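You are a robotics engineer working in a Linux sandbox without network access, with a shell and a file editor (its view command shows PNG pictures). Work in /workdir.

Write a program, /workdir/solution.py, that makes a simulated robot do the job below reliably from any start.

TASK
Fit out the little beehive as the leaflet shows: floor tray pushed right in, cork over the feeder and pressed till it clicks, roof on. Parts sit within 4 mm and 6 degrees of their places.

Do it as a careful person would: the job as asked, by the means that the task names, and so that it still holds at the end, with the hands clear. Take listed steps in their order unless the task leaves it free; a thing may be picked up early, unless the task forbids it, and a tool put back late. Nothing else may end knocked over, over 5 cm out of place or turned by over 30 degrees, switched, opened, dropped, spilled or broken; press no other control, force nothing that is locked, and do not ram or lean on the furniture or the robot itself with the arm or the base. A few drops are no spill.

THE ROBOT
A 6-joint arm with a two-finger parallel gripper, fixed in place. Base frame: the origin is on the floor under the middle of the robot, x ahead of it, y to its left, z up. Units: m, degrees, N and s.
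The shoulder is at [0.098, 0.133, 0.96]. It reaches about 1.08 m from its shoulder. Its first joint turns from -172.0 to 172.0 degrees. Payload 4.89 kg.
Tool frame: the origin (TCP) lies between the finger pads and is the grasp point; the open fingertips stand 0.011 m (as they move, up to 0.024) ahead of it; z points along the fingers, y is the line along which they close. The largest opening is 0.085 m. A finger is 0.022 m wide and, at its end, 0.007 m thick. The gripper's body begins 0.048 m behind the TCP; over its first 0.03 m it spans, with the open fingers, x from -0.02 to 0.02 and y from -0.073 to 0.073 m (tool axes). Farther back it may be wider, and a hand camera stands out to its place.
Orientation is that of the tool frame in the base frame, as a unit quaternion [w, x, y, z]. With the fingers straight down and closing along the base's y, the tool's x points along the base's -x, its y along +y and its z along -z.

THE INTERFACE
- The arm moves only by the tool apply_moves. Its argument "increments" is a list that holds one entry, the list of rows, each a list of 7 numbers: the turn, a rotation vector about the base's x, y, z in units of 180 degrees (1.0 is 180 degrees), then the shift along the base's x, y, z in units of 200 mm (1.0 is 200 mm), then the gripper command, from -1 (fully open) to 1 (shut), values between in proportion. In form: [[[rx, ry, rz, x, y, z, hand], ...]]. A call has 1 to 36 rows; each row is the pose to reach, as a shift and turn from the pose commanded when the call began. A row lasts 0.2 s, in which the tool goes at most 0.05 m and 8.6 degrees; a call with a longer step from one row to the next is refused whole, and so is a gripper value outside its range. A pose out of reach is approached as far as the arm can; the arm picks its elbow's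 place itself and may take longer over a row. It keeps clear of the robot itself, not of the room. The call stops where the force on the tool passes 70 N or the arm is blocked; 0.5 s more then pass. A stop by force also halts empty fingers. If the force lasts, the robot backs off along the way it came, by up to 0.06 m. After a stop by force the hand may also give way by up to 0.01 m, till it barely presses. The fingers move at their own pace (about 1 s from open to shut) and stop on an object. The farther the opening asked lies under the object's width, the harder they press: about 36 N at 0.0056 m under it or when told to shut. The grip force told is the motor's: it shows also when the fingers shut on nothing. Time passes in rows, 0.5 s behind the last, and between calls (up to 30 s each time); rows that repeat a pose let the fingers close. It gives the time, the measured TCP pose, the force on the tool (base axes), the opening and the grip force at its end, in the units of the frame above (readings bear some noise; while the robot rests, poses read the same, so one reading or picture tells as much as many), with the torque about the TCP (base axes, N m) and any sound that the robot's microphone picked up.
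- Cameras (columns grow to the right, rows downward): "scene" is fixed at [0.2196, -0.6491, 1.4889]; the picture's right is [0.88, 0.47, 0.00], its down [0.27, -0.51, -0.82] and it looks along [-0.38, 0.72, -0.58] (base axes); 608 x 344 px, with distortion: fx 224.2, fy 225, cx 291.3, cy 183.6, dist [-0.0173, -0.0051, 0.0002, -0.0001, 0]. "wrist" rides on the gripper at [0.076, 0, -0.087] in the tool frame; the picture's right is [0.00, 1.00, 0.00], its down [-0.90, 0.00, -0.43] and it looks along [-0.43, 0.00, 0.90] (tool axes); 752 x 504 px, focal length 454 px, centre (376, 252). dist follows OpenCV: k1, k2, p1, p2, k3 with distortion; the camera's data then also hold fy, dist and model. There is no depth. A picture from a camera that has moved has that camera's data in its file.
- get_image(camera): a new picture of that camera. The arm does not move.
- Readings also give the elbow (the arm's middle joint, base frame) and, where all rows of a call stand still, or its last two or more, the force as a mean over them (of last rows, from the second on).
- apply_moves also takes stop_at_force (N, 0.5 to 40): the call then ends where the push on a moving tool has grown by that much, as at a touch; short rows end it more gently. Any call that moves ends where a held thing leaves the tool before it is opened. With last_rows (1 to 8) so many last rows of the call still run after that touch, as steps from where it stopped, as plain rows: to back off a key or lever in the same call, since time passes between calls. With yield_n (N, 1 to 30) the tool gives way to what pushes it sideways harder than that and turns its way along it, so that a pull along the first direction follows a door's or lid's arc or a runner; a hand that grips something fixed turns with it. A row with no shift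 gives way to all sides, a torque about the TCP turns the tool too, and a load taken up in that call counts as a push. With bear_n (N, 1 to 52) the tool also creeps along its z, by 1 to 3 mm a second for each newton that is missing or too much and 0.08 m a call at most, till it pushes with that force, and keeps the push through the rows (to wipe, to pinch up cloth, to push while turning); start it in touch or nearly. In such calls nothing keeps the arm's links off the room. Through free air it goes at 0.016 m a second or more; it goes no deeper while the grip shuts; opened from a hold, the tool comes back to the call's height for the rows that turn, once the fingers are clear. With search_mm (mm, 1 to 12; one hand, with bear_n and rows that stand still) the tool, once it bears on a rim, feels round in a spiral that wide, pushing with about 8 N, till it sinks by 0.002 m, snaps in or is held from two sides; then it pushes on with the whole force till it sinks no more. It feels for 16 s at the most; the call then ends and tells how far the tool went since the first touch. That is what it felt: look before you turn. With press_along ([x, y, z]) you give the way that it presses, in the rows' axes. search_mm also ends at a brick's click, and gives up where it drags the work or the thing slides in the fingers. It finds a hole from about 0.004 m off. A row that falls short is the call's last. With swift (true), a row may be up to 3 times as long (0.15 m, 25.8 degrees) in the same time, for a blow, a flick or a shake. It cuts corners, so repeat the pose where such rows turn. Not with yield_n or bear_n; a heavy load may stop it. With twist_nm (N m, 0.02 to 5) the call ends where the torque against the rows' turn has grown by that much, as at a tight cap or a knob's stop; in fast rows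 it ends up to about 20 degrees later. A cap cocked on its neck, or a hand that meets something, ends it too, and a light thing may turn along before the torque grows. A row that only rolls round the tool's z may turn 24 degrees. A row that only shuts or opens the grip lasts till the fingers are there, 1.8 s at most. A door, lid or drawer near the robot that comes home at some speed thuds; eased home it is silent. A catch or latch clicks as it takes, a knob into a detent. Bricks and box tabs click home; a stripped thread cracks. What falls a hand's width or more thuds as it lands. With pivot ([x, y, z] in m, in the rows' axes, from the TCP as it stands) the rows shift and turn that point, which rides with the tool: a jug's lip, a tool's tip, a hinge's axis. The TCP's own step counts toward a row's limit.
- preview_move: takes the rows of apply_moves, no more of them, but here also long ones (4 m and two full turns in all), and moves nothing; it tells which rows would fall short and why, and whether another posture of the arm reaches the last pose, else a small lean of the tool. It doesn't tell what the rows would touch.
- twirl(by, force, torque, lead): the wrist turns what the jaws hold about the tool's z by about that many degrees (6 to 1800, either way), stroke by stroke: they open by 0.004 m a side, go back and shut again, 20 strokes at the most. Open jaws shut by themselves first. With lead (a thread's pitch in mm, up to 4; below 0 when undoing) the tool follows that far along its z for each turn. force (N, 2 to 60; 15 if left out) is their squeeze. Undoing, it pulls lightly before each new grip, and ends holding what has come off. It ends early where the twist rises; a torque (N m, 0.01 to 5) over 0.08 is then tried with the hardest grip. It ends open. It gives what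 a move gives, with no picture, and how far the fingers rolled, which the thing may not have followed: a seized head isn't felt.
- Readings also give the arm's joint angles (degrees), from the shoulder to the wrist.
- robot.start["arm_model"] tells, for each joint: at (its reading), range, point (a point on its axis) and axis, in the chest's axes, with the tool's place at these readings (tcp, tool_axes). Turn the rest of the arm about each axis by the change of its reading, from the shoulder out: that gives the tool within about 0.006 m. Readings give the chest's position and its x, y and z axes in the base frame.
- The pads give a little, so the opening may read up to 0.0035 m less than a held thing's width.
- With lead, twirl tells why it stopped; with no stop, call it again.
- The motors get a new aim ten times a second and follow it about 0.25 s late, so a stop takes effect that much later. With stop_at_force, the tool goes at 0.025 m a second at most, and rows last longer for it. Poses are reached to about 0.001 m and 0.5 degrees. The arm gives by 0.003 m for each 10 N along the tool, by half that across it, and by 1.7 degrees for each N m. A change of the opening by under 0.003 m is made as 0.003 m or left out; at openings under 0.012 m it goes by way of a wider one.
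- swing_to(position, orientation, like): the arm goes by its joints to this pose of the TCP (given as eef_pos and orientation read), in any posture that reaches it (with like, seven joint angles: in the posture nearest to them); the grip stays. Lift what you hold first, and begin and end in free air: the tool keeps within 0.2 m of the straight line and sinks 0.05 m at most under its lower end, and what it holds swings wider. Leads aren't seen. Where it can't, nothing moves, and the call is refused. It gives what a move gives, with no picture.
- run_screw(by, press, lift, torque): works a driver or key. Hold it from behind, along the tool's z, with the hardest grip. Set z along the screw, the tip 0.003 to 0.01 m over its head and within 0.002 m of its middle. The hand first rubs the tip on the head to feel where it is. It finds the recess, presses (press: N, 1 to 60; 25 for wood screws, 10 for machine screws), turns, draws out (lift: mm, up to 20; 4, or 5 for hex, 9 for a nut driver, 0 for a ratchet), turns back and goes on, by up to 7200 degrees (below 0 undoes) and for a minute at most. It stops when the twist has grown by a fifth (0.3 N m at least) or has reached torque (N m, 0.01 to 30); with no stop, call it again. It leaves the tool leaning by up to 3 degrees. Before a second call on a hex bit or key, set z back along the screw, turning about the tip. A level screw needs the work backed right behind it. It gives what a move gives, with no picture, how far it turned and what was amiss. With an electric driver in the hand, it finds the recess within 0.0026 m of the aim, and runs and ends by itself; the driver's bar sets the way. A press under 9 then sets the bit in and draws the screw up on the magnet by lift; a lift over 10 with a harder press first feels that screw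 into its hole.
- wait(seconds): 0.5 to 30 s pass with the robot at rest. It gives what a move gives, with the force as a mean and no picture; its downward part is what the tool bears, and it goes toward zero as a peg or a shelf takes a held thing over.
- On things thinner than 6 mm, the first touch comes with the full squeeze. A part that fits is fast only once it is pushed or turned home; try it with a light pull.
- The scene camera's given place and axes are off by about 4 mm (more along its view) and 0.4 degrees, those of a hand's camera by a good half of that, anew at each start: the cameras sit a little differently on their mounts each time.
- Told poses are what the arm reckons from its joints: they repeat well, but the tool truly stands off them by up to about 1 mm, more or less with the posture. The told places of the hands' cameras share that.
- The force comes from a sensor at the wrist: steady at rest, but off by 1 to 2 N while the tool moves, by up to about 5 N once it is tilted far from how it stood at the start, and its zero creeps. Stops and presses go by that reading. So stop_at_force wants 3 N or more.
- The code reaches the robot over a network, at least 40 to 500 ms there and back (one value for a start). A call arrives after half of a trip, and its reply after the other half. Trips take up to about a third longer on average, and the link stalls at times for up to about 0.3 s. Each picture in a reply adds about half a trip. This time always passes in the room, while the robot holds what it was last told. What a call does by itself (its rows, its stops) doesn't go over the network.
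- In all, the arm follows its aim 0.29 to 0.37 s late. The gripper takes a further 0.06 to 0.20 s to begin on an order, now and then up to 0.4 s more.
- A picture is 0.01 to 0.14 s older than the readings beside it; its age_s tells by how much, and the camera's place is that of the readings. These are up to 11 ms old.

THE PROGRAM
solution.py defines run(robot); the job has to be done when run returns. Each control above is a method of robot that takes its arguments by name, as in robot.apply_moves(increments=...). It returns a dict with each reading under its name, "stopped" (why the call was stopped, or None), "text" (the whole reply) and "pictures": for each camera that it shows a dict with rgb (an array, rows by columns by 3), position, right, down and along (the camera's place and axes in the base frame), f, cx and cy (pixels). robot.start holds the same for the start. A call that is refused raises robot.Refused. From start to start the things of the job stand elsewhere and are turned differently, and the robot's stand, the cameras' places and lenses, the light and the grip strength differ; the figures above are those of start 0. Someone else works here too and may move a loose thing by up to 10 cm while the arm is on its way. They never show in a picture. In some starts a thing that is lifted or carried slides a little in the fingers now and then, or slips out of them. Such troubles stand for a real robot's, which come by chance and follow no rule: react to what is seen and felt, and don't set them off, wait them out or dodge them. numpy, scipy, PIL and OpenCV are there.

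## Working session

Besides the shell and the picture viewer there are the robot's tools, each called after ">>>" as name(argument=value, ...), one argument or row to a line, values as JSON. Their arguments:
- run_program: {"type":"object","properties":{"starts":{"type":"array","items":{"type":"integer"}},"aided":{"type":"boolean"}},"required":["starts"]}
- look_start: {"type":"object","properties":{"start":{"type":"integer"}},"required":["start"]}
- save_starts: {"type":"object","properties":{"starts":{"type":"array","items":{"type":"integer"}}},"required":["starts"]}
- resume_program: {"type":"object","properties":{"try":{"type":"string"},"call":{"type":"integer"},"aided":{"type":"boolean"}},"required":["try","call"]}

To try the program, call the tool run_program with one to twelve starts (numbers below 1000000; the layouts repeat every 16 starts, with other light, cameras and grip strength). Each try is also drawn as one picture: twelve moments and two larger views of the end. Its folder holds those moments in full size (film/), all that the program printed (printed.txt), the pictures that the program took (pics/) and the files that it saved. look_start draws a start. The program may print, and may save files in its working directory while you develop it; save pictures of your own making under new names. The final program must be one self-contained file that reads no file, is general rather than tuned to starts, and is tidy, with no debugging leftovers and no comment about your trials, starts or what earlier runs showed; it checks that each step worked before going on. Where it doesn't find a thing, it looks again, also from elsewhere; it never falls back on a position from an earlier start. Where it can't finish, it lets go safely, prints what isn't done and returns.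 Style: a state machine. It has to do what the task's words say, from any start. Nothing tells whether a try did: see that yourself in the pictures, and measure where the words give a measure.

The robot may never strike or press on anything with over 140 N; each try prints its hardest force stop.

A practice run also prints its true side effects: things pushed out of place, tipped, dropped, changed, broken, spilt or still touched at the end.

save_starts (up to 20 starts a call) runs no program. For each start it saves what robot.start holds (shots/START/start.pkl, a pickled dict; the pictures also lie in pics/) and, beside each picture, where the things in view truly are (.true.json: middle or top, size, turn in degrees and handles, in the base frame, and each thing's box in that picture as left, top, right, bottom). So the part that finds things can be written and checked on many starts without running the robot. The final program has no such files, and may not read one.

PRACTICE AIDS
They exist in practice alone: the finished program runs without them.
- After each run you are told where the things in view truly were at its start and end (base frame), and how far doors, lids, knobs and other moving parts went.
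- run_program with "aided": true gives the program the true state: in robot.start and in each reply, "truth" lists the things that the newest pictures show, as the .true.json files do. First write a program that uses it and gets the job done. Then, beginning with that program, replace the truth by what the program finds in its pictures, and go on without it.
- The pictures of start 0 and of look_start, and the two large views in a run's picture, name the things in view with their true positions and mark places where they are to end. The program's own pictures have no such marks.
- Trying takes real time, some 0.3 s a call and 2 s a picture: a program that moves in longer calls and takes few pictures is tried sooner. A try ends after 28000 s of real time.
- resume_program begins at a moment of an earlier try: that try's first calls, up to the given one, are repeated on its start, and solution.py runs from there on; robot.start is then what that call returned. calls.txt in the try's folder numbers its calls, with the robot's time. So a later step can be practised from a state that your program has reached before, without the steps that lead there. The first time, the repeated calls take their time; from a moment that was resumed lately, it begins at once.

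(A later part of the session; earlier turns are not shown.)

>>> run_program(
  starts=[0,1,2,3,4,7,9,10,11,12,13,15],
  aided=true,
)

```text
start 0: the program ran to its end; ended at 555 s after 200 calls; force stops 0; side effects: none; picture: runs/047_start0/film.png
truly, at the start (base frame, m): hive body middle [0.678, 0.342, 0.813], turned -145.0 degrees; floor tray middle [0.457, 0.458, 0.754], turned -175.0 degrees; entrance gate middle [1.038, 0.057, 0.745], turned 47.0 degrees; queen excluder middle [0.81, 0.032, 0.803], turned -45.0 degrees; feeder middle [0.298, 0.607, 0.792], turned 149.0 degrees; comb frame middle [0.689, 0.152, 0.798], turned -45.0 degrees; comb frame middle [0.719, 0.122, 0.798], turned -45.0 degrees; comb frame middle [0.749, 0.093, 0.798], turned -45.0 degrees; comb frame middle [0.779, 0.063, 0.798], turned -45.0 degrees; crown board middle [0.528, 0.697, 0.751], turned 134.0 degrees; hive roof middle [0.908, 0.194, 0.778], turned 137.0 degrees; cork middle [0.852, -0.119, 0.75], turned 36.0 degrees; frame holder middle [0.75, 0.092, 0.754], turned -45.0 degrees; gate holder middle [0.887, -0.003, 0.753], turned 45.0 degrees
truly, at the end (base frame, m): hive body middle [0.693, 0.375, 0.813], turned 65.0 degrees; floor tray middle [0.668, 0.359, 0.762], turned 65.0 degrees; entrance gate middle [0.732, 0.299, 0.802], turned 65.0 degrees; queen excluder middle [0.698, 0.421, 0.821], turned -115.0 degrees; feeder middle [0.298, 0.607, 0.792], turned 149.0 degrees; comb frame middle [0.69, 0.152, 0.798], turned -45.0 degrees; comb frame middle [0.72, 0.122, 0.798], turned -45.0 degrees; comb frame middle [0.749, 0.092, 0.798], turned -45.0 degrees; comb frame middle [0.777, 0.065, 0.798], turned -45.0 degrees; crown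 board middle [0.528, 0.697, 0.751], turned 134.0 degrees; hive roof middle [0.908, 0.194, 0.778], turned 137.0 degrees; cork middle [0.852, -0.119, 0.75], turned 36.0 degrees; leaflet middle [0.898, 0.567, 0.873], turned -47.0 degrees
excluder:1

start 1: the program ran to its end; ended at 569 s after 192 calls; force stops 0; side effects: none; picture: runs/047_start1/film.png
truly, at the start (base frame, m): hive body middle [0.69, 0.246, 0.813], turned -42.0 degrees; floor tray middle [0.418, 0.422, 0.754], turned -82.0 degrees; entrance gate middle [0.957, -0.17, 0.745], turned 42.0 degrees; queen excluder middle [0.874, -0.048, 0.803], turned -43.0 degrees; feeder middle [0.292, 0.615, 0.792], turned 101.0 degrees; comb frame middle [0.75, 0.067, 0.798], turned -43.0 degrees; comb frame middle [0.78, 0.039, 0.798], turned -43.0 degrees; comb frame middle [0.811, 0.01, 0.798], turned -43.0 degrees; comb frame middle [0.842, -0.018, 0.798], turned -43.0 degrees; crown board middle [0.587, 0.533, 0.751], turned -45.0 degrees; hive roof middle [0.972, 0.12, 0.778], turned -44.0 degrees; cork middle [1.065, -0.104, 0.75], turned 36.0 degrees
truly, at the end (base frame, m): hive body middle [0.69, 0.245, 0.813], turned -42.0 degrees; entrance gate middle [0.606, 0.231, 0.802], turned -42.0 degrees; queen excluder middle [0.85, 0.113, 0.781], turned -135.0 degrees; feeder middle [0.292, 0.615, 0.792], turned 101.0 degrees; comb frame middle [0.75, 0.066, 0.798], turned -43.0 degrees; comb frame middle [0.781, 0.037, 0.798], turned -43.0 degrees; comb frame middle [0.812, 0.009, 0.798], turned -43.0 degrees; comb frame middle [0.843, -0.019, 0.798], turned -43.0 degrees; crown board middle [0.49, 0.709, 0.751], turned 0.0 degrees; hive roof middle [0.972, 0.12,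 0.778], turned -44.0 degrees; cork middle [1.065, -0.104, 0.75], turned 36.0 degrees; frame holder middle [0.813, 0.009, 0.754], turned -43.0 degrees
excluder:FAIL the excluder can't be taken

start 2: the program ran to its end; ended at 668 s after 248 calls; force stops 0; side effects: nuc excluder on the floor; picture: runs/047_start2/film.png
truly, at the start (base frame, m): hive body middle [0.525, 0.225, 0.813], turned -132.0 degrees; floor tray middle [0.318, 0.373, 0.754], turned -57.0 degrees; entrance gate middle [0.84, -0.232, 0.745], turned 137.0 degrees; queen excluder middle [0.71, -0.056, 0.803], turned -52.0 degrees; feeder middle [0.192, 0.641, 0.792], turned 75.0 degrees; comb frame middle [0.605, 0.078, 0.798], turned -52.0 degrees; comb frame middle [0.631, 0.045, 0.798], turned -52.0 degrees; comb frame middle [0.657, 0.012, 0.798], turned -52.0 degrees; comb frame middle [0.683, -0.021, 0.798], turned -52.0 degrees; crown board middle [0.435, 0.57, 0.751], turned 147.0 degrees; hive roof middle [0.864, 0.104, 0.778], turned -36.0 degrees; cork middle [0.959, -0.121, 0.75], turned -171.0 degrees; frame holder middle [0.658, 0.011, 0.754], turned -52.0 degrees
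truly, at the end (base frame, m): hive body middle [0.594, 0.247, 0.813], turned -28.0 degrees; entrance gate middle [0.516, 0.212, 0.802], turned -27.0 degrees; queen excluder middle [0.335, -0.394, 0.055], turned -35.0 degrees; feeder middle [0.192, 0.641, 0.792], turned 75.0 degrees; comb frame middle [0.606, 0.077, 0.798], turned -52.0 degrees; comb frame middle [0.632, 0.044, 0.798], turned -52.0 degrees; comb frame middle [0.658, 0.011, 0.798], turned -52.0 degrees; comb frame middle [0.684, -0.022, 0.798], turned -52.0 degrees; crown board middle [0.435, 0.57, 0.751], turned 147.0 degrees; hive roof middle [0.864, 0.104, 0.778], turned -36.0 degrees; cork middle [0.959, -0.121, 0.75], turned -171.0 degrees; frame holder middle [0.659, 0.01, 0.754], turned -52.0 degrees
excluder:FAIL the excluder isn't to be seen

start 3: the program ran to its end; ended at 726 s after 244 calls; force stops 0; side effects: none; picture: runs/047_start3/film.png
truly, at the start (base frame, m): hive body middle [0.673, 0.097, 0.813], turned -48.0 degrees; floor tray middle [0.445, 0.264, 0.754], turned 74.0 degrees; entrance gate middle [0.984, -0.328, 0.745], turned -30.0 degrees; queen excluder middle [0.865, -0.196, 0.803], turned -47.0 degrees; feeder middle [0.429, 0.542, 0.792], turned -99.0 degrees; comb frame middle [0.749, -0.071, 0.798], turned -47.0 degrees; comb frame middle [0.778, -0.102, 0.798], turned -47.0 degrees; comb frame middle [0.806, -0.133, 0.798], turned -47.0 degrees; comb frame middle [0.835, -0.164, 0.798], turned -47.0 degrees; crown board middle [0.588, 0.409, 0.751], turned -49.0 degrees; hive roof middle [1.046, -0.008, 0.778], turned 45.0 degrees; cork middle [0.871, -0.299, 0.75], turned 108.0 degrees; frame holder middle [0.807, -0.133,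 0.754], turned -47.0 degrees
truly, at the end (base frame, m): hive body middle [0.674, 0.097, 0.813], turned -48.0 degrees; entrance gate middle [0.589, 0.09, 0.802], turned -47.0 degrees; queen excluder middle [0.794, -0.05, 0.822], turned -46.0 degrees; feeder middle [0.429, 0.542, 0.792], turned -99.0 degrees; comb frame middle [0.748, -0.07, 0.798], turned -47.0 degrees; comb frame middle [0.779, -0.103, 0.798], turned -47.0 degrees; comb frame middle [0.807, -0.134, 0.798], turned -47.0 degrees; comb frame middle [0.836, -0.164, 0.798], turned -47.0 degrees; crown board middle [0.588, 0.409, 0.751], turned -49.0 degrees; hive roof middle [1.046, -0.008, 0.778], turned 45.0 degrees; cork middle [0.871, -0.299, 0.75], turned 108.0 degrees; frame holder middle [0.808, -0.134, 0.754], turned -47.0 degrees
excluder:FAIL the excluder isn't to be seen

start 4: the program ran to its end; ended at 518 s after 215 calls; force stops 0; side effects: none; picture: runs/047_start4/film.png
truly, at the start (base frame, m): hive body middle [0.658, 0.134, 0.813], turned 38.0 degrees; floor tray middle [0.407, 0.249, 0.754], turned -117.0 degrees; entrance gate middle [0.995, -0.172, 0.745], turned 44.0 degrees; queen excluder middle [0.794, -0.183, 0.803], turned -44.0 degrees; feeder middle [0.405, 0.514, 0.792], turned 9.0 degrees; comb frame middle [0.672, -0.065, 0.798], turned -44.0 degrees; comb frame middle [0.702, -0.094, 0.798], turned -44.0 degrees; comb frame middle [0.732, -0.123, 0.798], turned -44.0 degrees; comb frame middle [0.763, -0.152, 0.798], turned -44.0 degrees; crown board middle [0.57, 0.392, 0.751], turned 139.0 degrees; hive roof middle [0.888, 0.006, 0.778], turned -45.0 degrees; cork middle [0.929, -0.293, 0.75], turned 81.0 degrees
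truly, at the end (base frame, m): hive body middle [0.672, 0.15, 0.813], turned 53.0 degrees; entrance gate middle [0.695, 0.068, 0.802], turned 54.0 degrees; queen excluder middle [0.688, 0.195, 0.821], turned -126.0 degrees; feeder middle [0.405, 0.514, 0.792], turned 9.0 degrees; comb frame middle [0.65, -0.089, 0.798], turned -43.0 degrees; comb frame middle [0.692, -0.105, 0.798], turned -44.0 degrees; comb frame middle [0.73, -0.127, 0.798], turned -44.0 degrees; comb frame middle [0.758, -0.16, 0.798], turned -44.0 degrees; crown board middle [0.57, 0.392, 0.751], turned 139.0 degrees; hive roof middle [0.888, 0.006, 0.778], turned -45.0 degrees; cork middle [0.929, -0.293, 0.75], turned 81.0 degrees; leaflet middle [0.861, 0.401, 0.873], turned -49.0 degrees
excluder:2

start 7: the program ran to its end; ended at 943 s after 337 calls; force stops 0; side effects: none; picture: runs/047_start7/film.png
truly, at the start (base frame, m): hive body middle [0.574, 0.202, 0.813], turned 69.0 degrees; floor tray middle [0.309, 0.388, 0.754], turned 98.0 degrees; entrance gate middle [0.836, -0.215, 0.745], turned 54.0 degrees; queen excluder middle [0.774, -0.074, 0.803], turned -45.0 degrees; feeder middle [0.202, 0.518, 0.792], turned 124.0 degrees; comb frame middle [0.654, 0.046, 0.798], turned -45.0 degrees; comb frame middle [0.684, 0.016, 0.798], turned -45.0 degrees; comb frame middle [0.713, -0.013, 0.798], turned -45.0 degrees; comb frame middle [0.743, -0.043, 0.798], turned -45.0 degrees; crown board middle [0.485, 0.499, 0.751], turned -36.0 degrees; hive roof middle [0.855, 0.084, 0.778], turned -44.0 degrees; cork middle [0.943, -0.086, 0.75], turned 158.0 degrees
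truly, at the end (base frame, m): hive body middle [0.62, 0.28, 0.813], turned 68.0 degrees; floor tray middle [0.597, 0.263, 0.762], turned 68.0 degrees; entrance gate middle [0.662, 0.205, 0.802], turned 68.0 degrees; queen excluder middle [0.623, 0.327, 0.821], turned -112.0 degrees; feeder middle [0.202, 0.518, 0.792], turned 124.0 degrees; comb frame middle [0.655, 0.045, 0.798], turned -45.0 degrees; comb frame middle [0.685, 0.016, 0.798], turned -45.0 degrees; comb frame middle [0.714, -0.014, 0.798], turned -45.0 degrees; comb frame middle [0.744, -0.044, 0.798], turned -45.0 degrees; crown board middle [0.485, 0.499, 0.751], turned -36.0 degrees; hive roof middle [0.311, 0.709, 0.778], turned 60.0 degrees; cork middle [0.73, 0.169, 0.75], turned -17.0 degrees; leaflet middle [0.779, 0.489, 0.873], turned -46.0 degrees
excluder:1

start 9: the program ran to its end; ended at 1154 s after 361 calls; force stops 0; side effects: none; picture: runs/047_start9/film.png
truly, at the start (base frame, m): hive body middle [0.673, 0.188, 0.813], turned 74.0 degrees; floor tray middle [0.4, 0.324, 0.754], turned -79.0 degrees; entrance gate middle [1.047, -0.279, 0.745], turned 134.0 degrees; queen excluder middle [0.838, -0.134, 0.803], turned -42.0 degrees; feeder middle [0.392, 0.581, 0.792], turned -102.0 degrees; comb frame middle [0.71, -0.021, 0.798], turned -42.0 degrees; comb frame middle [0.742, -0.049, 0.798], turned -42.0 degrees; comb frame middle [0.773, -0.077, 0.798], turned -42.0 degrees; comb frame middle [0.805, -0.105, 0.798], turned -42.0 degrees; crown board middle [0.63, 0.507, 0.751], turned 52.0 degrees; hive roof middle [0.951, 0.01, 0.778], turned -41.0 degrees; cork middle [0.77, -0.224, 0.75], turned -168.0 degrees
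truly, at the end (base frame, m): hive body middle [0.296, 0.445, 0.813], turned 104.0 degrees; floor tray middle [0.287, 0.417, 0.762], turned 104.0 degrees; entrance gate middle [0.374, 0.41, 0.802], turned 104.0 degrees; queen excluder middle [0.271, 0.484, 0.821], turned 105.0 degrees; feeder middle [0.392, 0.581, 0.792], turned -102.0 degrees; comb frame middle [0.709, -0.025, 0.798], turned -45.0 degrees; comb frame middle [0.738, -0.055, 0.798], turned -45.0 degrees; comb frame middle [0.768, -0.084, 0.798], turned -45.0 degrees; comb frame middle [0.798, -0.114, 0.798], turned -45.0 degrees; crown board middle [0.641, 0.59, 0.751], turned 0.0 degrees; hive roof middle [0.952, 0.013, 0.778], turned -42.0 degrees; cork middle [0.77, -0.224, 0.75], turned -168.0 degrees
excluder:1

start 10: the program ran to its end; ended at 523 s after 187 calls; force stops 0; side effects: none; picture: runs/047_start10/film.png
truly, at the start (base frame, m): hive body middle [0.664, 0.239, 0.813], turned -148.0 degrees; floor tray middle [0.37, 0.413, 0.754], turned 82.0 degrees; entrance gate middle [0.939, -0.197, 0.745], turned 45.0 degrees; queen excluder middle [0.806, -0.08, 0.803], turned -46.0 degrees; feeder middle [0.198, 0.514, 0.792], turned -97.0 degrees; comb frame middle [0.688, 0.042, 0.798], turned -46.0 degrees; comb frame middle [0.717, 0.012, 0.798], turned -46.0 degrees; comb frame middle [0.746, -0.018, 0.798], turned -46.0 degrees; comb frame middle [0.776, -0.048, 0.798], turned -46.0 degrees; crown board middle [0.552, 0.514, 0.751], turned -49.0 degrees; hive roof middle [1.028, 0.071, 0.778], turned -117.0 degrees; cork middle [0.859, -0.144, 0.75], turned 111.0 degrees
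truly, at the end (base frame, m): hive body middle [0.674, 0.207, 0.813], turned -28.0 degrees; entrance gate middle [0.596, 0.172, 0.802], turned -28.0 degrees; queen excluder middle [0.721, 0.199, 0.821], turned -28.0 degrees; feeder middle [0.198, 0.514, 0.792], turned -97.0 degrees; comb frame middle [0.688, 0.042, 0.798], turned -46.0 degrees; comb frame middle [0.718, 0.012, 0.798], turned -46.0 degrees; comb frame middle [0.747, -0.019, 0.798], turned -46.0 degrees; comb frame middle [0.776, -0.049, 0.798], turned -46.0 degrees; crown board middle [0.552, 0.514, 0.751], turned -49.0 degrees; hive roof middle [1.028, 0.071, 0.778], turned -117.0 degrees; cork middle [0.859, -0.144, 0.75], turned 111.0 degrees; frame holder middle [0.748, -0.019, 0.754], turned -46.0 degrees; leaflet middle [0.889, 0.467, 0.873], turned -51.0 degrees
excluder:1

start 11: the program ran to its end; ended at 668 s after 232 calls; force stops 0; side effects: none; picture: runs/047_start11/film.png
truly, at the start (base frame, m): hive body middle [0.59, 0.199, 0.813], turned 54.0 degrees; floor tray middle [0.309, 0.296, 0.754], turned -41.0 degrees; entrance gate middle [0.885, -0.299, 0.745], turned -120.0 degrees; queen excluder middle [0.774, -0.145, 0.803], turned -45.0 degrees; feeder middle [0.225, 0.548, 0.792], turned -46.0 degrees; comb frame middle [0.654, -0.025, 0.798], turned -45.0 degrees; comb frame middle [0.684, -0.054, 0.798], turned -45.0 degrees; comb frame middle [0.713, -0.084, 0.798], turned -45.0 degrees; comb frame middle [0.743, -0.114, 0.798], turned -45.0 degrees; crown board middle [0.437, 0.557, 0.751], turned 130.0 degrees; hive roof middle [0.837, 0.048, 0.778], turned -43.0 degrees; cork middle [0.684, -0.209, 0.75], turned 163.0 degrees
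truly, at the end (base frame, m): hive body middle [0.634, 0.235, 0.813], turned 67.0 degrees; floor tray middle [0.611, 0.218, 0.762], turned 67.0 degrees; entrance gate middle [0.675, 0.16, 0.802], turned 68.0 degrees; queen excluder middle [0.823, -0.042, 0.777], turned 47.0 degrees; feeder middle [0.225, 0.548, 0.792], turned -46.0 degrees; comb frame middle [0.655, -0.026, 0.798], turned -45.0 degrees; comb frame middle [0.685, -0.055, 0.798], turned -45.0 degrees; comb frame middle [0.714, -0.085, 0.798], turned -45.0 degrees; comb frame middle [0.744, -0.115, 0.798], turned -45.0 degrees; crown board middle [0.437, 0.557, 0.751], turned 130.0 degrees; hive roof middle [0.837, 0.048, 0.778], turned -43.0 degrees; cork middle [0.58, 0.05, 0.75], turned 144.0 degrees; leaflet middle [0.814, 0.439, 0.873], turned -43.0 degrees
excluder:FAIL the excluder can't be taken

start 12: the program ran to its end; ended at 831 s after 279 calls; force stops 0; side effects: none; picture: runs/047_start12/film.png
truly, at the start (base frame, m): hive body middle [0.58, 0.307, 0.813], turned -43.0 degrees; floor tray middle [0.393, 0.511, 0.754], turned -36.0 degrees; entrance gate middle [0.674, 0.025, 0.745], turned -62.0 degrees; queen excluder middle [0.81, 0.032, 0.803], turned -45.0 degrees; feeder middle [0.314, 0.706, 0.792], turned -21.0 degrees; comb frame middle [0.689, 0.152, 0.798], turned -45.0 degrees; comb frame middle [0.719, 0.122, 0.798], turned -45.0 degrees; comb frame middle [0.749, 0.093, 0.798], turned -45.0 degrees; comb frame middle [0.779, 0.063, 0.798], turned -45.0 degrees; crown board middle [0.51, 0.617, 0.751], turned -40.0 degrees; hive roof middle [0.919, 0.209, 0.778], turned -49.0 degrees; cork middle [0.928, -0.121, 0.75], turned -112.0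 degrees
truly, at the end (base frame, m): hive body middle [0.634, 0.347, 0.813], turned -29.0 degrees; entrance gate middle [0.555, 0.314, 0.802], turned -29.0 degrees; queen excluder middle [0.757, 0.202, 0.812], turned -36.0 degrees; feeder middle [0.314, 0.706, 0.792], turned -21.0 degrees; comb frame middle [0.687, 0.154, 0.798], turned -45.0 degrees; comb frame middle [0.719, 0.122, 0.798], turned -45.0 degrees; comb frame middle [0.749, 0.092, 0.798], turned -45.0 degrees; comb frame middle [0.779, 0.063, 0.798], turned -45.0 degrees; crown board middle [0.51, 0.617, 0.751], turned -40.0 degrees; hive roof middle [0.92, 0.209, 0.778], turned -49.0 degrees; cork middle [0.928, -0.121, 0.75], turned -112.0 degrees; frame holder middle [0.75, 0.092, 0.754], turned -45.0 degrees
excluder:FAIL the excluder can't be made out

start 13: the program ran to its end; ended at 768 s after 274 calls; force stops 0; side effects: none; picture: runs/047_start13/film.png
truly, at the start (base frame, m): hive body middle [0.557, 0.288, 0.813], turned 65.0 degrees; floor tray middle [0.342, 0.45, 0.754], turned -51.0 degrees; entrance gate middle [0.613, -0.063, 0.745], turned 10.0 degrees; queen excluder middle [0.739, -0.039, 0.803], turned -45.0 degrees; feeder middle [0.241, 0.351, 0.792], turned 56.0 degrees; comb frame middle [0.619, 0.081, 0.798], turned -45.0 degrees; comb frame middle [0.648, 0.052, 0.798], turned -45.0 degrees; comb frame middle [0.678, 0.022, 0.798], turned -45.0 degrees; comb frame middle [0.708, -0.008, 0.798], turned -45.0 degrees; crown board middle [0.44, 0.66, 0.751], turned -53.0 degrees; hive roof middle [0.923, 0.043, 0.778], turned -55.0 degrees; cork middle [0.862, -0.132, 0.75], turned 45.0 degrees; frame holder middle [0.679, 0.021,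 0.754], turned -45.0 degrees; gate holder middle [0.817, -0.074, 0.753], turned 45.0 degrees
truly, at the end (base frame, m): hive body middle [0.555, 0.317, 0.813], turned 80.0 degrees; floor tray middle [0.535, 0.296, 0.762], turned 80.0 degrees; entrance gate middle [0.612, 0.253, 0.802], turned 80.0 degrees; queen excluder middle [0.548, 0.363, 0.821], turned 80.0 degrees; feeder middle [0.241, 0.351, 0.792], turned 56.0 degrees; comb frame middle [0.621, 0.08, 0.798], turned -45.0 degrees; comb frame middle [0.65, 0.05, 0.798], turned -45.0 degrees; comb frame middle [0.68, 0.02, 0.798], turned -45.0 degrees; comb frame middle [0.71, -0.01, 0.798], turned -45.0 degrees; crown board middle [0.44, 0.66, 0.751], turned -53.0 degrees; hive roof middle [0.22, 0.592, 0.778], turned -60.0 degrees; cork middle [0.862, -0.132, 0.75], turned 45.0 degrees; leaflet middle [0.778, 0.48, 0.873], turned -46.0 degrees
excluder:1

start 15: the program ran to its end; ended at 757 s after 276 calls; force stops 0; side effects: none; picture: runs/047_start15/film.png
truly, at the start (base frame, m): hive body middle [0.678, 0.178, 0.813], turned 130.0 degrees; floor tray middle [0.47, 0.33, 0.754], turned -105.0 degrees; entrance gate middle [1.032, -0.19, 0.745], turned 63.0 degrees; queen excluder middle [0.877, -0.116, 0.803], turned -42.0 degrees; feeder middle [0.316, 0.456, 0.792], turned -31.0 degrees; comb frame middle [0.751, -0.001, 0.798], turned -42.0 degrees; comb frame middle [0.782, -0.029, 0.798], turned -42.0 degrees; comb frame middle [0.813, -0.058, 0.798], turned -42.0 degrees; comb frame middle [0.844, -0.086, 0.798], turned -42.0 degrees; crown board middle [0.591, 0.493, 0.751], turned -48.0 degrees; hive roof middle [1.103, 0.058, 0.778], turned -137.0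 degrees; cork middle [0.953, -0.279, 0.75], turned -34.0 degrees
truly, at the end (base frame, m): hive body middle [0.693, 0.196, 0.813], turned 70.0 degrees; floor tray middle [0.67, 0.178, 0.762], turned 70.0 degrees; queen excluder middle [0.847, -0.105, 0.821], turned -42.0 degrees; feeder middle [0.316, 0.456, 0.792], turned -31.0 degrees; comb frame middle [0.752, -0.001, 0.798], turned -42.0 degrees; comb frame middle [0.783, -0.03, 0.798], turned -42.0 degrees; comb frame middle [0.814, -0.058, 0.798], turned -42.0 degrees; comb frame middle [0.842, -0.084, 0.798], turned -42.0 degrees; crown board middle [0.591, 0.493, 0.751], turned -48.0 degrees; hive roof middle [1.103, 0.058, 0.778], turned -137.0 degrees; cork middle [0.953, -0.279, 0.75], turned -34.0 degrees; frame holder middle [0.814, -0.059, 0.754], turned -42.0 degrees
excluder:FAIL the excluder isn't to be seen
```

```bash
cd /workdir; for s in 1 2 3 11 12 15; do echo "== $s"; awk '/DROP/{f=1} f' runs/047_start$s/log.txt | grep -E "DROP|TROUBLE|found|anyhow|grasp|drag |clear|lay |reply" | cut -c1-170 | head -14; done
```

```text
== 1
#122 v37 t315 DROP excluder 38 42 [858.1 57.2 877.2|-0.0 0.0 -52.0]
#122 v37 t315 TROUBLE the excluder slipped out of the fingers
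#133 v41 t345 anyhow excluder 1.32 [813.7 74.5 769.3|-32.0 73.5 39.5] 0.7314 757 1.251 -0.0006515
#139 v44 t382 anyhow excluder 1.639 [813.5 74.6 769.2|-32.3 73.7 38.9] 0.6634 1517 1.985 -0.0007721
#139 v44 t382 found excluder [813.5 74.6 769.2|-32.3 73.7 38.9]
#155 v52 t438 clear roof 0.08951
#155 v52 t438 clear crown board 0.08689
#155 v52 t438 grasp crown board [0.0 0.0 31.7|100.0 -149.7 -0.0] 0 [ 0.   -0.    0.09]
#164 v55 t462 lay crown board [490.0 710.0 740.0|0.0 0.0 0.0] [490.0 710.0 740.0|0.0 0.0 0.0]
#181 v61 t508 clear roof 0.08951
#181 v61 t508 clear hive 0.04944
#181 v61 t508 TROUBLE the excluder can't be taken
#186 v63 t532 clear roof 0.08951
#186 v63 t532 clear hive 0.04944
== 2
#114 v35 t258 DROP excluder 36 40 [700.7 80.8 883.5|-0.1 0.0 -38.1]
#114 v35 t258 TROUBLE the excluder slipped out of the fingers
#125 v39 t285 anyhow excluder 0.294 [445.1 -19.1 731.8|-1.7 -32.8 -84.7] 0.3874 316 -0.0996 -0.0264
#145 v49 t334 anyhow excluder 0.3113 [651.3 601.7 742.3|4.3 -4.1 141.3] 0.3169 1053 0.01208 0.0003908
#161 v57 t391 anyhow excluder 0.3798 [784.1 804.4 772.5|10.0 -95.1 -75.0] 0.3979 212 0.0901 -0.01335
#161 v57 t391 TROUBLE the excluder isn't to be seen
#168 v60 t423 anyhow excluder 0.3255 [486.2 -101.0 824.5|-2.0 130.1 82.6] 0.3294 384 0.05436 -0.002528
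#188 v70 t464 anyhow excluder 0.3079 [652.6 603.0 741.8|4.2 -5.2 141.3] 0.3113 1062 0.01577 -0.0009
#204 v78 t519 anyhow excluder 0.3902 [748.0 880.1 824.1|142.1 56.8 -56.3] 0.3727 178 0.1718 0.001443
#204 v78 t519 TROUBLE the excluder isn't to be seen
#211 v81 t549 anyhow excluder 0.3345 [520.2 -70.2 751.1|-13.8 31.9 172.6] 0.3385 448 0.04744 -0.008411
#231 v91 t591 anyhow excluder 0.2917 [730.1 525.2 793.4|66.0 -95.2 -109.7] 0.3032 786 0.006226 -0.001775
#247 v99 t650 anyhow excluder 0.4871 [765.9 874.2 815.2|136.1 53.1 -64.3] 0.4555 283 0.1772 0.002417
#247 v99 t650 TROUBLE the excluder isn't to be seen
== 3
#104 v32 t267 DROP excluder 33 37 [804.9 -61.0 877.4|-0.2 -0.2 -54.1]
#104 v32 t267 TROUBLE the excluder slipped out of the fingers
#115 v36 t295 anyhow excluder 0.2525 [522.3 -141.1 757.2|-49.6 73.3 144.2] 0.246 480 0.05092 -0.0208
#135 v46 t347 anyhow excluder 0.3032 [806.1 388.7 769.3|-63.0 33.2 -47.2] 0.3475 592 -0.04461 -0.02245
#151 v54 t405 anyhow excluder 0.4296 [929.4 726.8 801.1|134.3 38.9 -66.7] 0.4443 244 0.09583 -0.01051
#151 v54 t405 TROUBLE the excluder isn't to be seen
#161 v58 t448 anyhow excluder 0.3712 [735.3 -211.2 850.0|162.9 67.8 -7.7] 0.3686 824 0.03933 -0.001672
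#181 v68 t502 anyhow excluder 0.2874 [875.5 403.8 779.3|31.1 -53.9 -133.1] 0.3012 747 0.002913 -0.00112
#197 v76 t556 anyhow excluder 0.3456 [916.8 653.0 788.4|-102.5 -1.6 58.6] 0.346 179 0.1256 -0.007812
#197 v76 t556 TROUBLE the excluder isn't to be seen
#207 v80 t598 anyhow excluder 0.3711 [733.2 -210.0 847.8|-165.7 -68.2 10.4] 0.3687 864 0.03737 -0.005465
#227 v90 t650 anyhow excluder 0.2902 [881.9 415.4 742.6|6.4 -37.0 -45.5] 0.3111 730 -0.00942 -0.01606
#243 v98 t706 anyhow excluder 0.36 [851.7 737.7 771.2|61.9 57.0 -3.4] 0.3783 145 0.127 -0.009187
#243 v98 t706 TROUBLE the excluder isn't to be seen
== 11
#163 v51 t455 DROP excluder 52 56 [820.2 11.8 830.8|-0.2 0.1 41.9]
#163 v51 t455 TROUBLE the excluder slipped out of the fingers
#173 v55 t477 anyhow excluder 1.166 [785.4 -78.3 757.2|-26.0 66.2 40.2] 0.6401 839 1.11 -0.0004174
#179 v58 t507 anyhow excluder 1.566 [785.8 -78.6 756.9|-26.0 66.3 40.3] 0.6306 1733 1.9 -0.0004093
#179 v58 t507 found excluder [785.8 -78.6 757.0|-26.0 66.3 40.3]
#195 v66 t559 clear cork 0.001891
#195 v66 t559 grasp cork [0.0 0.0 25.6|178.5 23.5 -0.0] 0 [0.   0.   0.09]
#204 v69 t582 lay cork [580.0 50.0 740.0|0.0 0.0 180.0] [580.0 50.0 740.0|0.0 0.0 180.0]
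#221 v75 t624 TROUBLE the excluder can't be taken
#226 v77 t642 TROUBLE the excluder can't be taken
#231 v79 t659 TROUBLE the excluder can't be taken
== 12
#139 v46 t379 DROP excluder 47 51 [746.9 200.5 877.6|0.0 -0.1 -38.2]
#139 v46 t379 TROUBLE the excluder slipped out of the fingers
#150 v50 t407 anyhow excluder 0.3748 [485.7 171.4 793.4|-48.4 100.3 -104.9] 0.3675 725 0.05315 -0.002164
#170 v60 t454 anyhow excluder 0.4096 [707.4 538.1 844.8|-56.8 145.1 10.0] 0.4424 529 -0.003408 0.001487
#186 v68 t510 anyhow excluder 0.3885 [794.3 886.6 732.6|38.3 -2.9 -138.6] 0.4656 186 0.01062 -0.01869
#186 v68 t510 TROUBLE the excluder isn't to be seen
#196 v72 t554 anyhow excluder 0.38 [548.7 102.9 741.2|32.9 12.7 -130.8] 0.3554 718 0.08682 -0.0005308
#216 v82 t602 anyhow excluder 0.3951 [861.1 510.0 823.4|-29.5 123.7 -39.7] 0.4287 462 0.001008 -0.01126
#232 v90 t655 anyhow excluder 0.4509 [761.7 903.2 742.6|-3.8 22.4 50.8] 0.6498 71 0.07055 -0.003776
#232 v90 t655 TROUBLE the excluder isn't to be seen
#242 v94 t698 anyhow excluder 0.4003 [548.5 101.9 739.5|32.5 12.9 -131.2] 0.3722 729 0.09491 -0.001983
#262 v104 t747 anyhow excluder 0.4514 [943.7 470.1 774.9|69.0 -62.8 -133.4] 0.4846 528 0.00181 -0.006971
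#278 v112 t800 anyhow excluder 0.5146 [845.8 915.3 761.7|-88.4 -3.3 98.7] 0.6545 130 0.02814 -0.008502
#278 v112 t800 anyhow excluder 0.3738 [783.3 737.2 729.1|57.7 -38.5 111.9] 0.4777 302 -0.09612 -0.01727
== 15
#136 v40 t324 DROP excluder 41 45 [861.9 -117.3 851.8|-0.3 -0.7 -42.3]
#136 v40 t324 TROUBLE the excluder slipped out of the fingers
#147 v44 t352 anyhow excluder 0.2879 [571.5 -149.1 784.8|-5.8 105.7 77.2] 0.2823 443 0.05788 -0.007243
#167 v54 t400 anyhow excluder 0.3367 [835.4 836.7 762.3|55.2 48.8 -21.6] 0.2227 492 0.2614 -0.009991
#183 v62 t455 anyhow excluder 0.3558 [854.6 793.7 782.1|67.4 54.7 3.8] 0.4102 118 0.09898 -0.003446
#183 v62 t455 TROUBLE the excluder isn't to be seen
#193 v66 t498 anyhow excluder 0.2905 [865.9 -288.3 778.6|-32.9 78.2 -115.4] 0.3074 757 -0.003026 -0.01302
#213 v76 t545 anyhow excluder 0.3512 [845.2 732.8 755.0|-31.4 58.0 11.0] 0.2482 391 0.2521 -0.005372
#229 v84 t597 anyhow excluder 0.362 [758.2 837.8 741.6|-32.0 76.5 35.1] 0.3679 237 0.09446 -0.00169
#229 v84 t597 TROUBLE the excluder isn't to be seen
#239 v88 t637 anyhow excluder 0.4635 [849.4 -99.8 765.1|-11.8 1.2 137.0] 0.4757 856 0.01798 -0.004226
#259 v98 t685 anyhow excluder 0.3148 [858.0 804.5 769.8|49.9 47.7 -11.6] 0.2037 415 0.2579 -0.004112
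#275 v106 t737 anyhow excluder 0.3306 [393.5 1031.7 809.5|80.7 62.5 17.2] 0.3129 237 0.1257 -0.002211
#275 v106 t737 TROUBLE the excluder isn't to be seen
```

```bash
cd /workdir; for s in 0 4 7 9 10 13; do echo "== $s"; awk '/DROP/{f=1} f' runs/047_start$s/log.txt | grep -E "DROP|TROUBLE|found|grasp|drag |clear|lay |reply" | cut -c1-130 | head -22; done
```

```text
== 0
#135 v40 t347 DROP excluder 41 45 [801.4 68.0 877.4|-0.3 -1.2 -37.8]
#135 v40 t347 TROUBLE the excluder slipped out of the fingers
#152 v47 t409 found excluder [727.8 21.0 741.6|94.3 47.2 -95.3]
#168 v55 t466 drag excluder [ 0.08  -0.061] 0 [694.9 -23.7 767.1|-61.6 169.1 0.0]
#179 v57 t497 grasp excluder [0.0 13.3 121.4|119.3 -119.3 15.7] 0.2943 [-0.033 -0.084 -0.001]
== 4
#139 v40 t317 DROP excluder 41 45 [885.4 -12.2 843.6|-0.3 -0.1 -27.4]
#139 v40 t317 TROUBLE the excluder slipped out of the fingers
#156 v47 t376 found excluder [795.7 -16.0 772.1|43.0 17.8 -128.9]
#160 v49 t412 grasp excluder [0.0 13.3 121.4|119.3 -119.3 15.7] 2.628 [ 0.006 -0.023  0.087]
#188 v54 t462 lay excluder [460.0 230.0 740.0|0.0 0.0 0.0] [0.0 7.0 119.4|127.3 -127.3 0.0]
== 7
#138 v43 t358 DROP excluder 44 48 [709.1 224.0 907.5|-0.1 -0.0 60.1]
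#138 v43 t358 TROUBLE the excluder slipped out of the fingers
#155 v50 t416 found excluder [918.9 203.0 758.0|107.6 -31.5 -138.6]
#171 v58 t469 clear roof 0.08962
#171 v58 t469 grasp roof [0.0 0.0 85.3|180.0 0.0 0.0] 0 [-0.   -0.    0.09]
#180 v61 t492 lay roof [310.0 710.0 740.0|-0.0 -0.0 -120.0] [310.0 710.0 740.0|-0.0 -0.0 -120.0]
#181 v61 t502    reply  [ 0.   0.4 -3.2] {'heard': 'thud'}
#210 v73 t581 found excluder [896.7 266.1 740.9|61.9 72.8 -63.0]
#210 v73 t581 drag excluder [ 0.05  -0.266] 36.11 [905.5 211.3 766.3|-31.3 177.3 0.0]
#222 v75 t642 clear cork 0.08781
#222 v75 t642 grasp cork [-4.7 0.0 28.0|0.0 160.0 -0.0] 0.3491 [0.002 0.031 0.085]
#241 v83 t695 found cork [972.7 -130.8 739.3|-0.7 0.7 -55.5]
#241 v83 t695 grasp cork [-4.5 -1.2 28.0|-173.3 -22.8 -30.5] 0.3491 [-0.022  0.02   0.085]
#252 v86 t720 lay cork [730.0 170.0 740.0|0.0 0.0 120.0] [730.0 170.0 740.0|0.0 0.0 120.0]
#269 v92 t762 drag excluder [ 0.016 -0.077] 1.627 [954.4 -52.6 765.5|0.0 180.0 0.0]
#280 v94 t789 drag excluder [-0.12  -0.121] 0.1377 [963.8 -129.4 769.7|0.0 165.0 0.0]
#292 v96 t826 drag excluder [-0.066  0.019] -0.4943 [849.4 -248.3 766.1|-31.3 177.3 0.0]
#303 v98 t853 grasp excluder [0.0 -70.2 39.5|-85.2 85.2 57.4] 1.156 [-0.033 -0.084  0.001]
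#313 v101 t871 lay excluder [928.1 52.3 795.5|-80.9 -46.7 46.7] [0.0 -54.0 109.5|-100.8 100.8 41.8]
#321 v102 t898 lay excluder [880.0 80.0 740.0|0.0 0.0 0.0] [0.0 7.0 119.4|127.3 -127.3 0.0]
== 9
#130 v43 t382 DROP excluder 44 48 [877.8 -30.6 807.0|-0.2 0.4 32.6]
#130 v43 t382 TROUBLE the excluder slipped out of the fingers
#146 v50 t428 found excluder [881.4 -40.7 776.4|58.3 69.0 -1.9]
#162 v58 t484 clear crown board 0.0786
#162 v58 t484 grasp crown board [0.0 0.0 31.7|35.1 176.5 0.0] 0 [0.   0.   0.09]
#171 v61 t505 lay crown board [640.0 590.0 740.0|0.0 0.0 0.0] [640.0 590.0 740.0|0.0 0.0 0.0]
#188 v67 t549 clear hive 0.07032
#188 v67 t549 grasp hive [0.0 -62.0 134.5|0.0 180.0 0.0] 0 [ 0.   -0.    0.09]
#210 v74 t608 drag excluder [-0.223  0.203] -2.778 [921.8 -78.5 800.0|-61.6 169.1 0.0]
#239 v82 t718 found excluder [791.7 39.2 772.9|35.2 77.7 -7.1]
#239 v82 t718 drag excluder [-0.125  0.112] -17.95 [844.2 15.8 804.2|163.1 59.4 -21.5]
#265 v90 t827 found excluder [743.6 84.3 754.3|26.4 64.8 -11.6]
#265 v90 t827 drag excluder [-0.104  0.051] -21.68 [793.9 61.0 800.0|28.7 -162.7 3.8]
#289 v98 t923 found excluder [728.7 92.3 756.7|29.3 69.2 -9.7]
#289 v98 t923 drag excluder [-0.091  0.043] 25 [780.6 68.3 797.7|173.3 30.5 -22.8]
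#315 v107 t1019 found excluder [675.7 122.0 743.1|17.7 89.7 -18.5]
#315 v107 t1019 drag excluder [-0.057 -0.005] 0 [726.9 100.3 766.9|0.0 180.0 0.0]
#326 v109 t1061 drag excluder [-0.158 -0.066] -26.82 [675.3 98.3 766.5|-90.0 155.9 0.0]
#338 v111 t1098 grasp excluder [0.0 -42.3 121.4|-119.3 119.3 15.7] 1.63 [ 0.036 -0.082  0.001]
== 10
#145 v46 t386 DROP excluder 47 51 [701.1 159.3 907.2|-0.2 -0.2 -27.8]
#145 v46 t386 TROUBLE the excluder slipped out of the fingers
#162 v53 t442 found excluder [703.3 164.3 863.3|-44.5 11.3 -26.3]
#166 v55 t477 grasp excluder [0.0 0.7 121.4|-119.3 119.3 15.7] 0.2784 [0.011 0.02  0.074]
== 13
#119 v35 t306 DROP excluder 36 40 [675.2 244.0 907.3|-0.2 -0.1 68.3]
#119 v35 t306 TROUBLE the excluder slipped out of the fingers
#135 v42 t361 found excluder [730.3 290.8 742.4|31.3 86.6 -31.9]
#151 v50 t417 drag excluder [ 0.017 -0.07 ] -4.678 [772.6 254.9 766.5|0.0 180.0 0.0]
#162 v52 t453 clear roof 0.09148
#162 v52 t453 grasp roof [0.0 0.0 85.3|0.0 180.0 0.0] 0 [-0.   -0.    0.09]
#171 v55 t473 lay roof [220.0 590.0 740.0|0.0 0.0 120.0] [220.0 590.0 740.0|0.0 0.0 120.0]
#189 v61 t523 drag excluder [ 0.181 -0.319] -0.6078 [789.0 188.6 766.0|-115.7 137.9 0.0]
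#202 v63 t572 drag excluder [-0.102 -0.138] -0.7269 [961.6 -126.7 768.6|0.0 165.0 0.0]
#214 v65 t610 drag excluder [-0.085  0.032] -2.885 [869.4 -261.8 765.9|-61.6 169.1 0.0]
#225 v67 t642 grasp excluder [0.0 -70.2 61.3|-85.2 85.2 57.4] 0.884 [-0.036 -0.083  0.002]
#234 v70 t660 lay excluder [868.1 112.3 795.5|-80.9 -46.7 46.7] [0.0 -54.0 109.5|-100.8 100.8 41.8]
#241 v71 t687 lay excluder [820.0 140.0 740.0|0.0 0.0 0.0] [0.0 7.0 119.4|127.3 -127.3 0.0]
#249 v73 t709 lay excluder [820.0 140.0 740.0|0.0 0.0 0.0] [0.0 7.0 119.4|127.3 -127.3 0.0]
```

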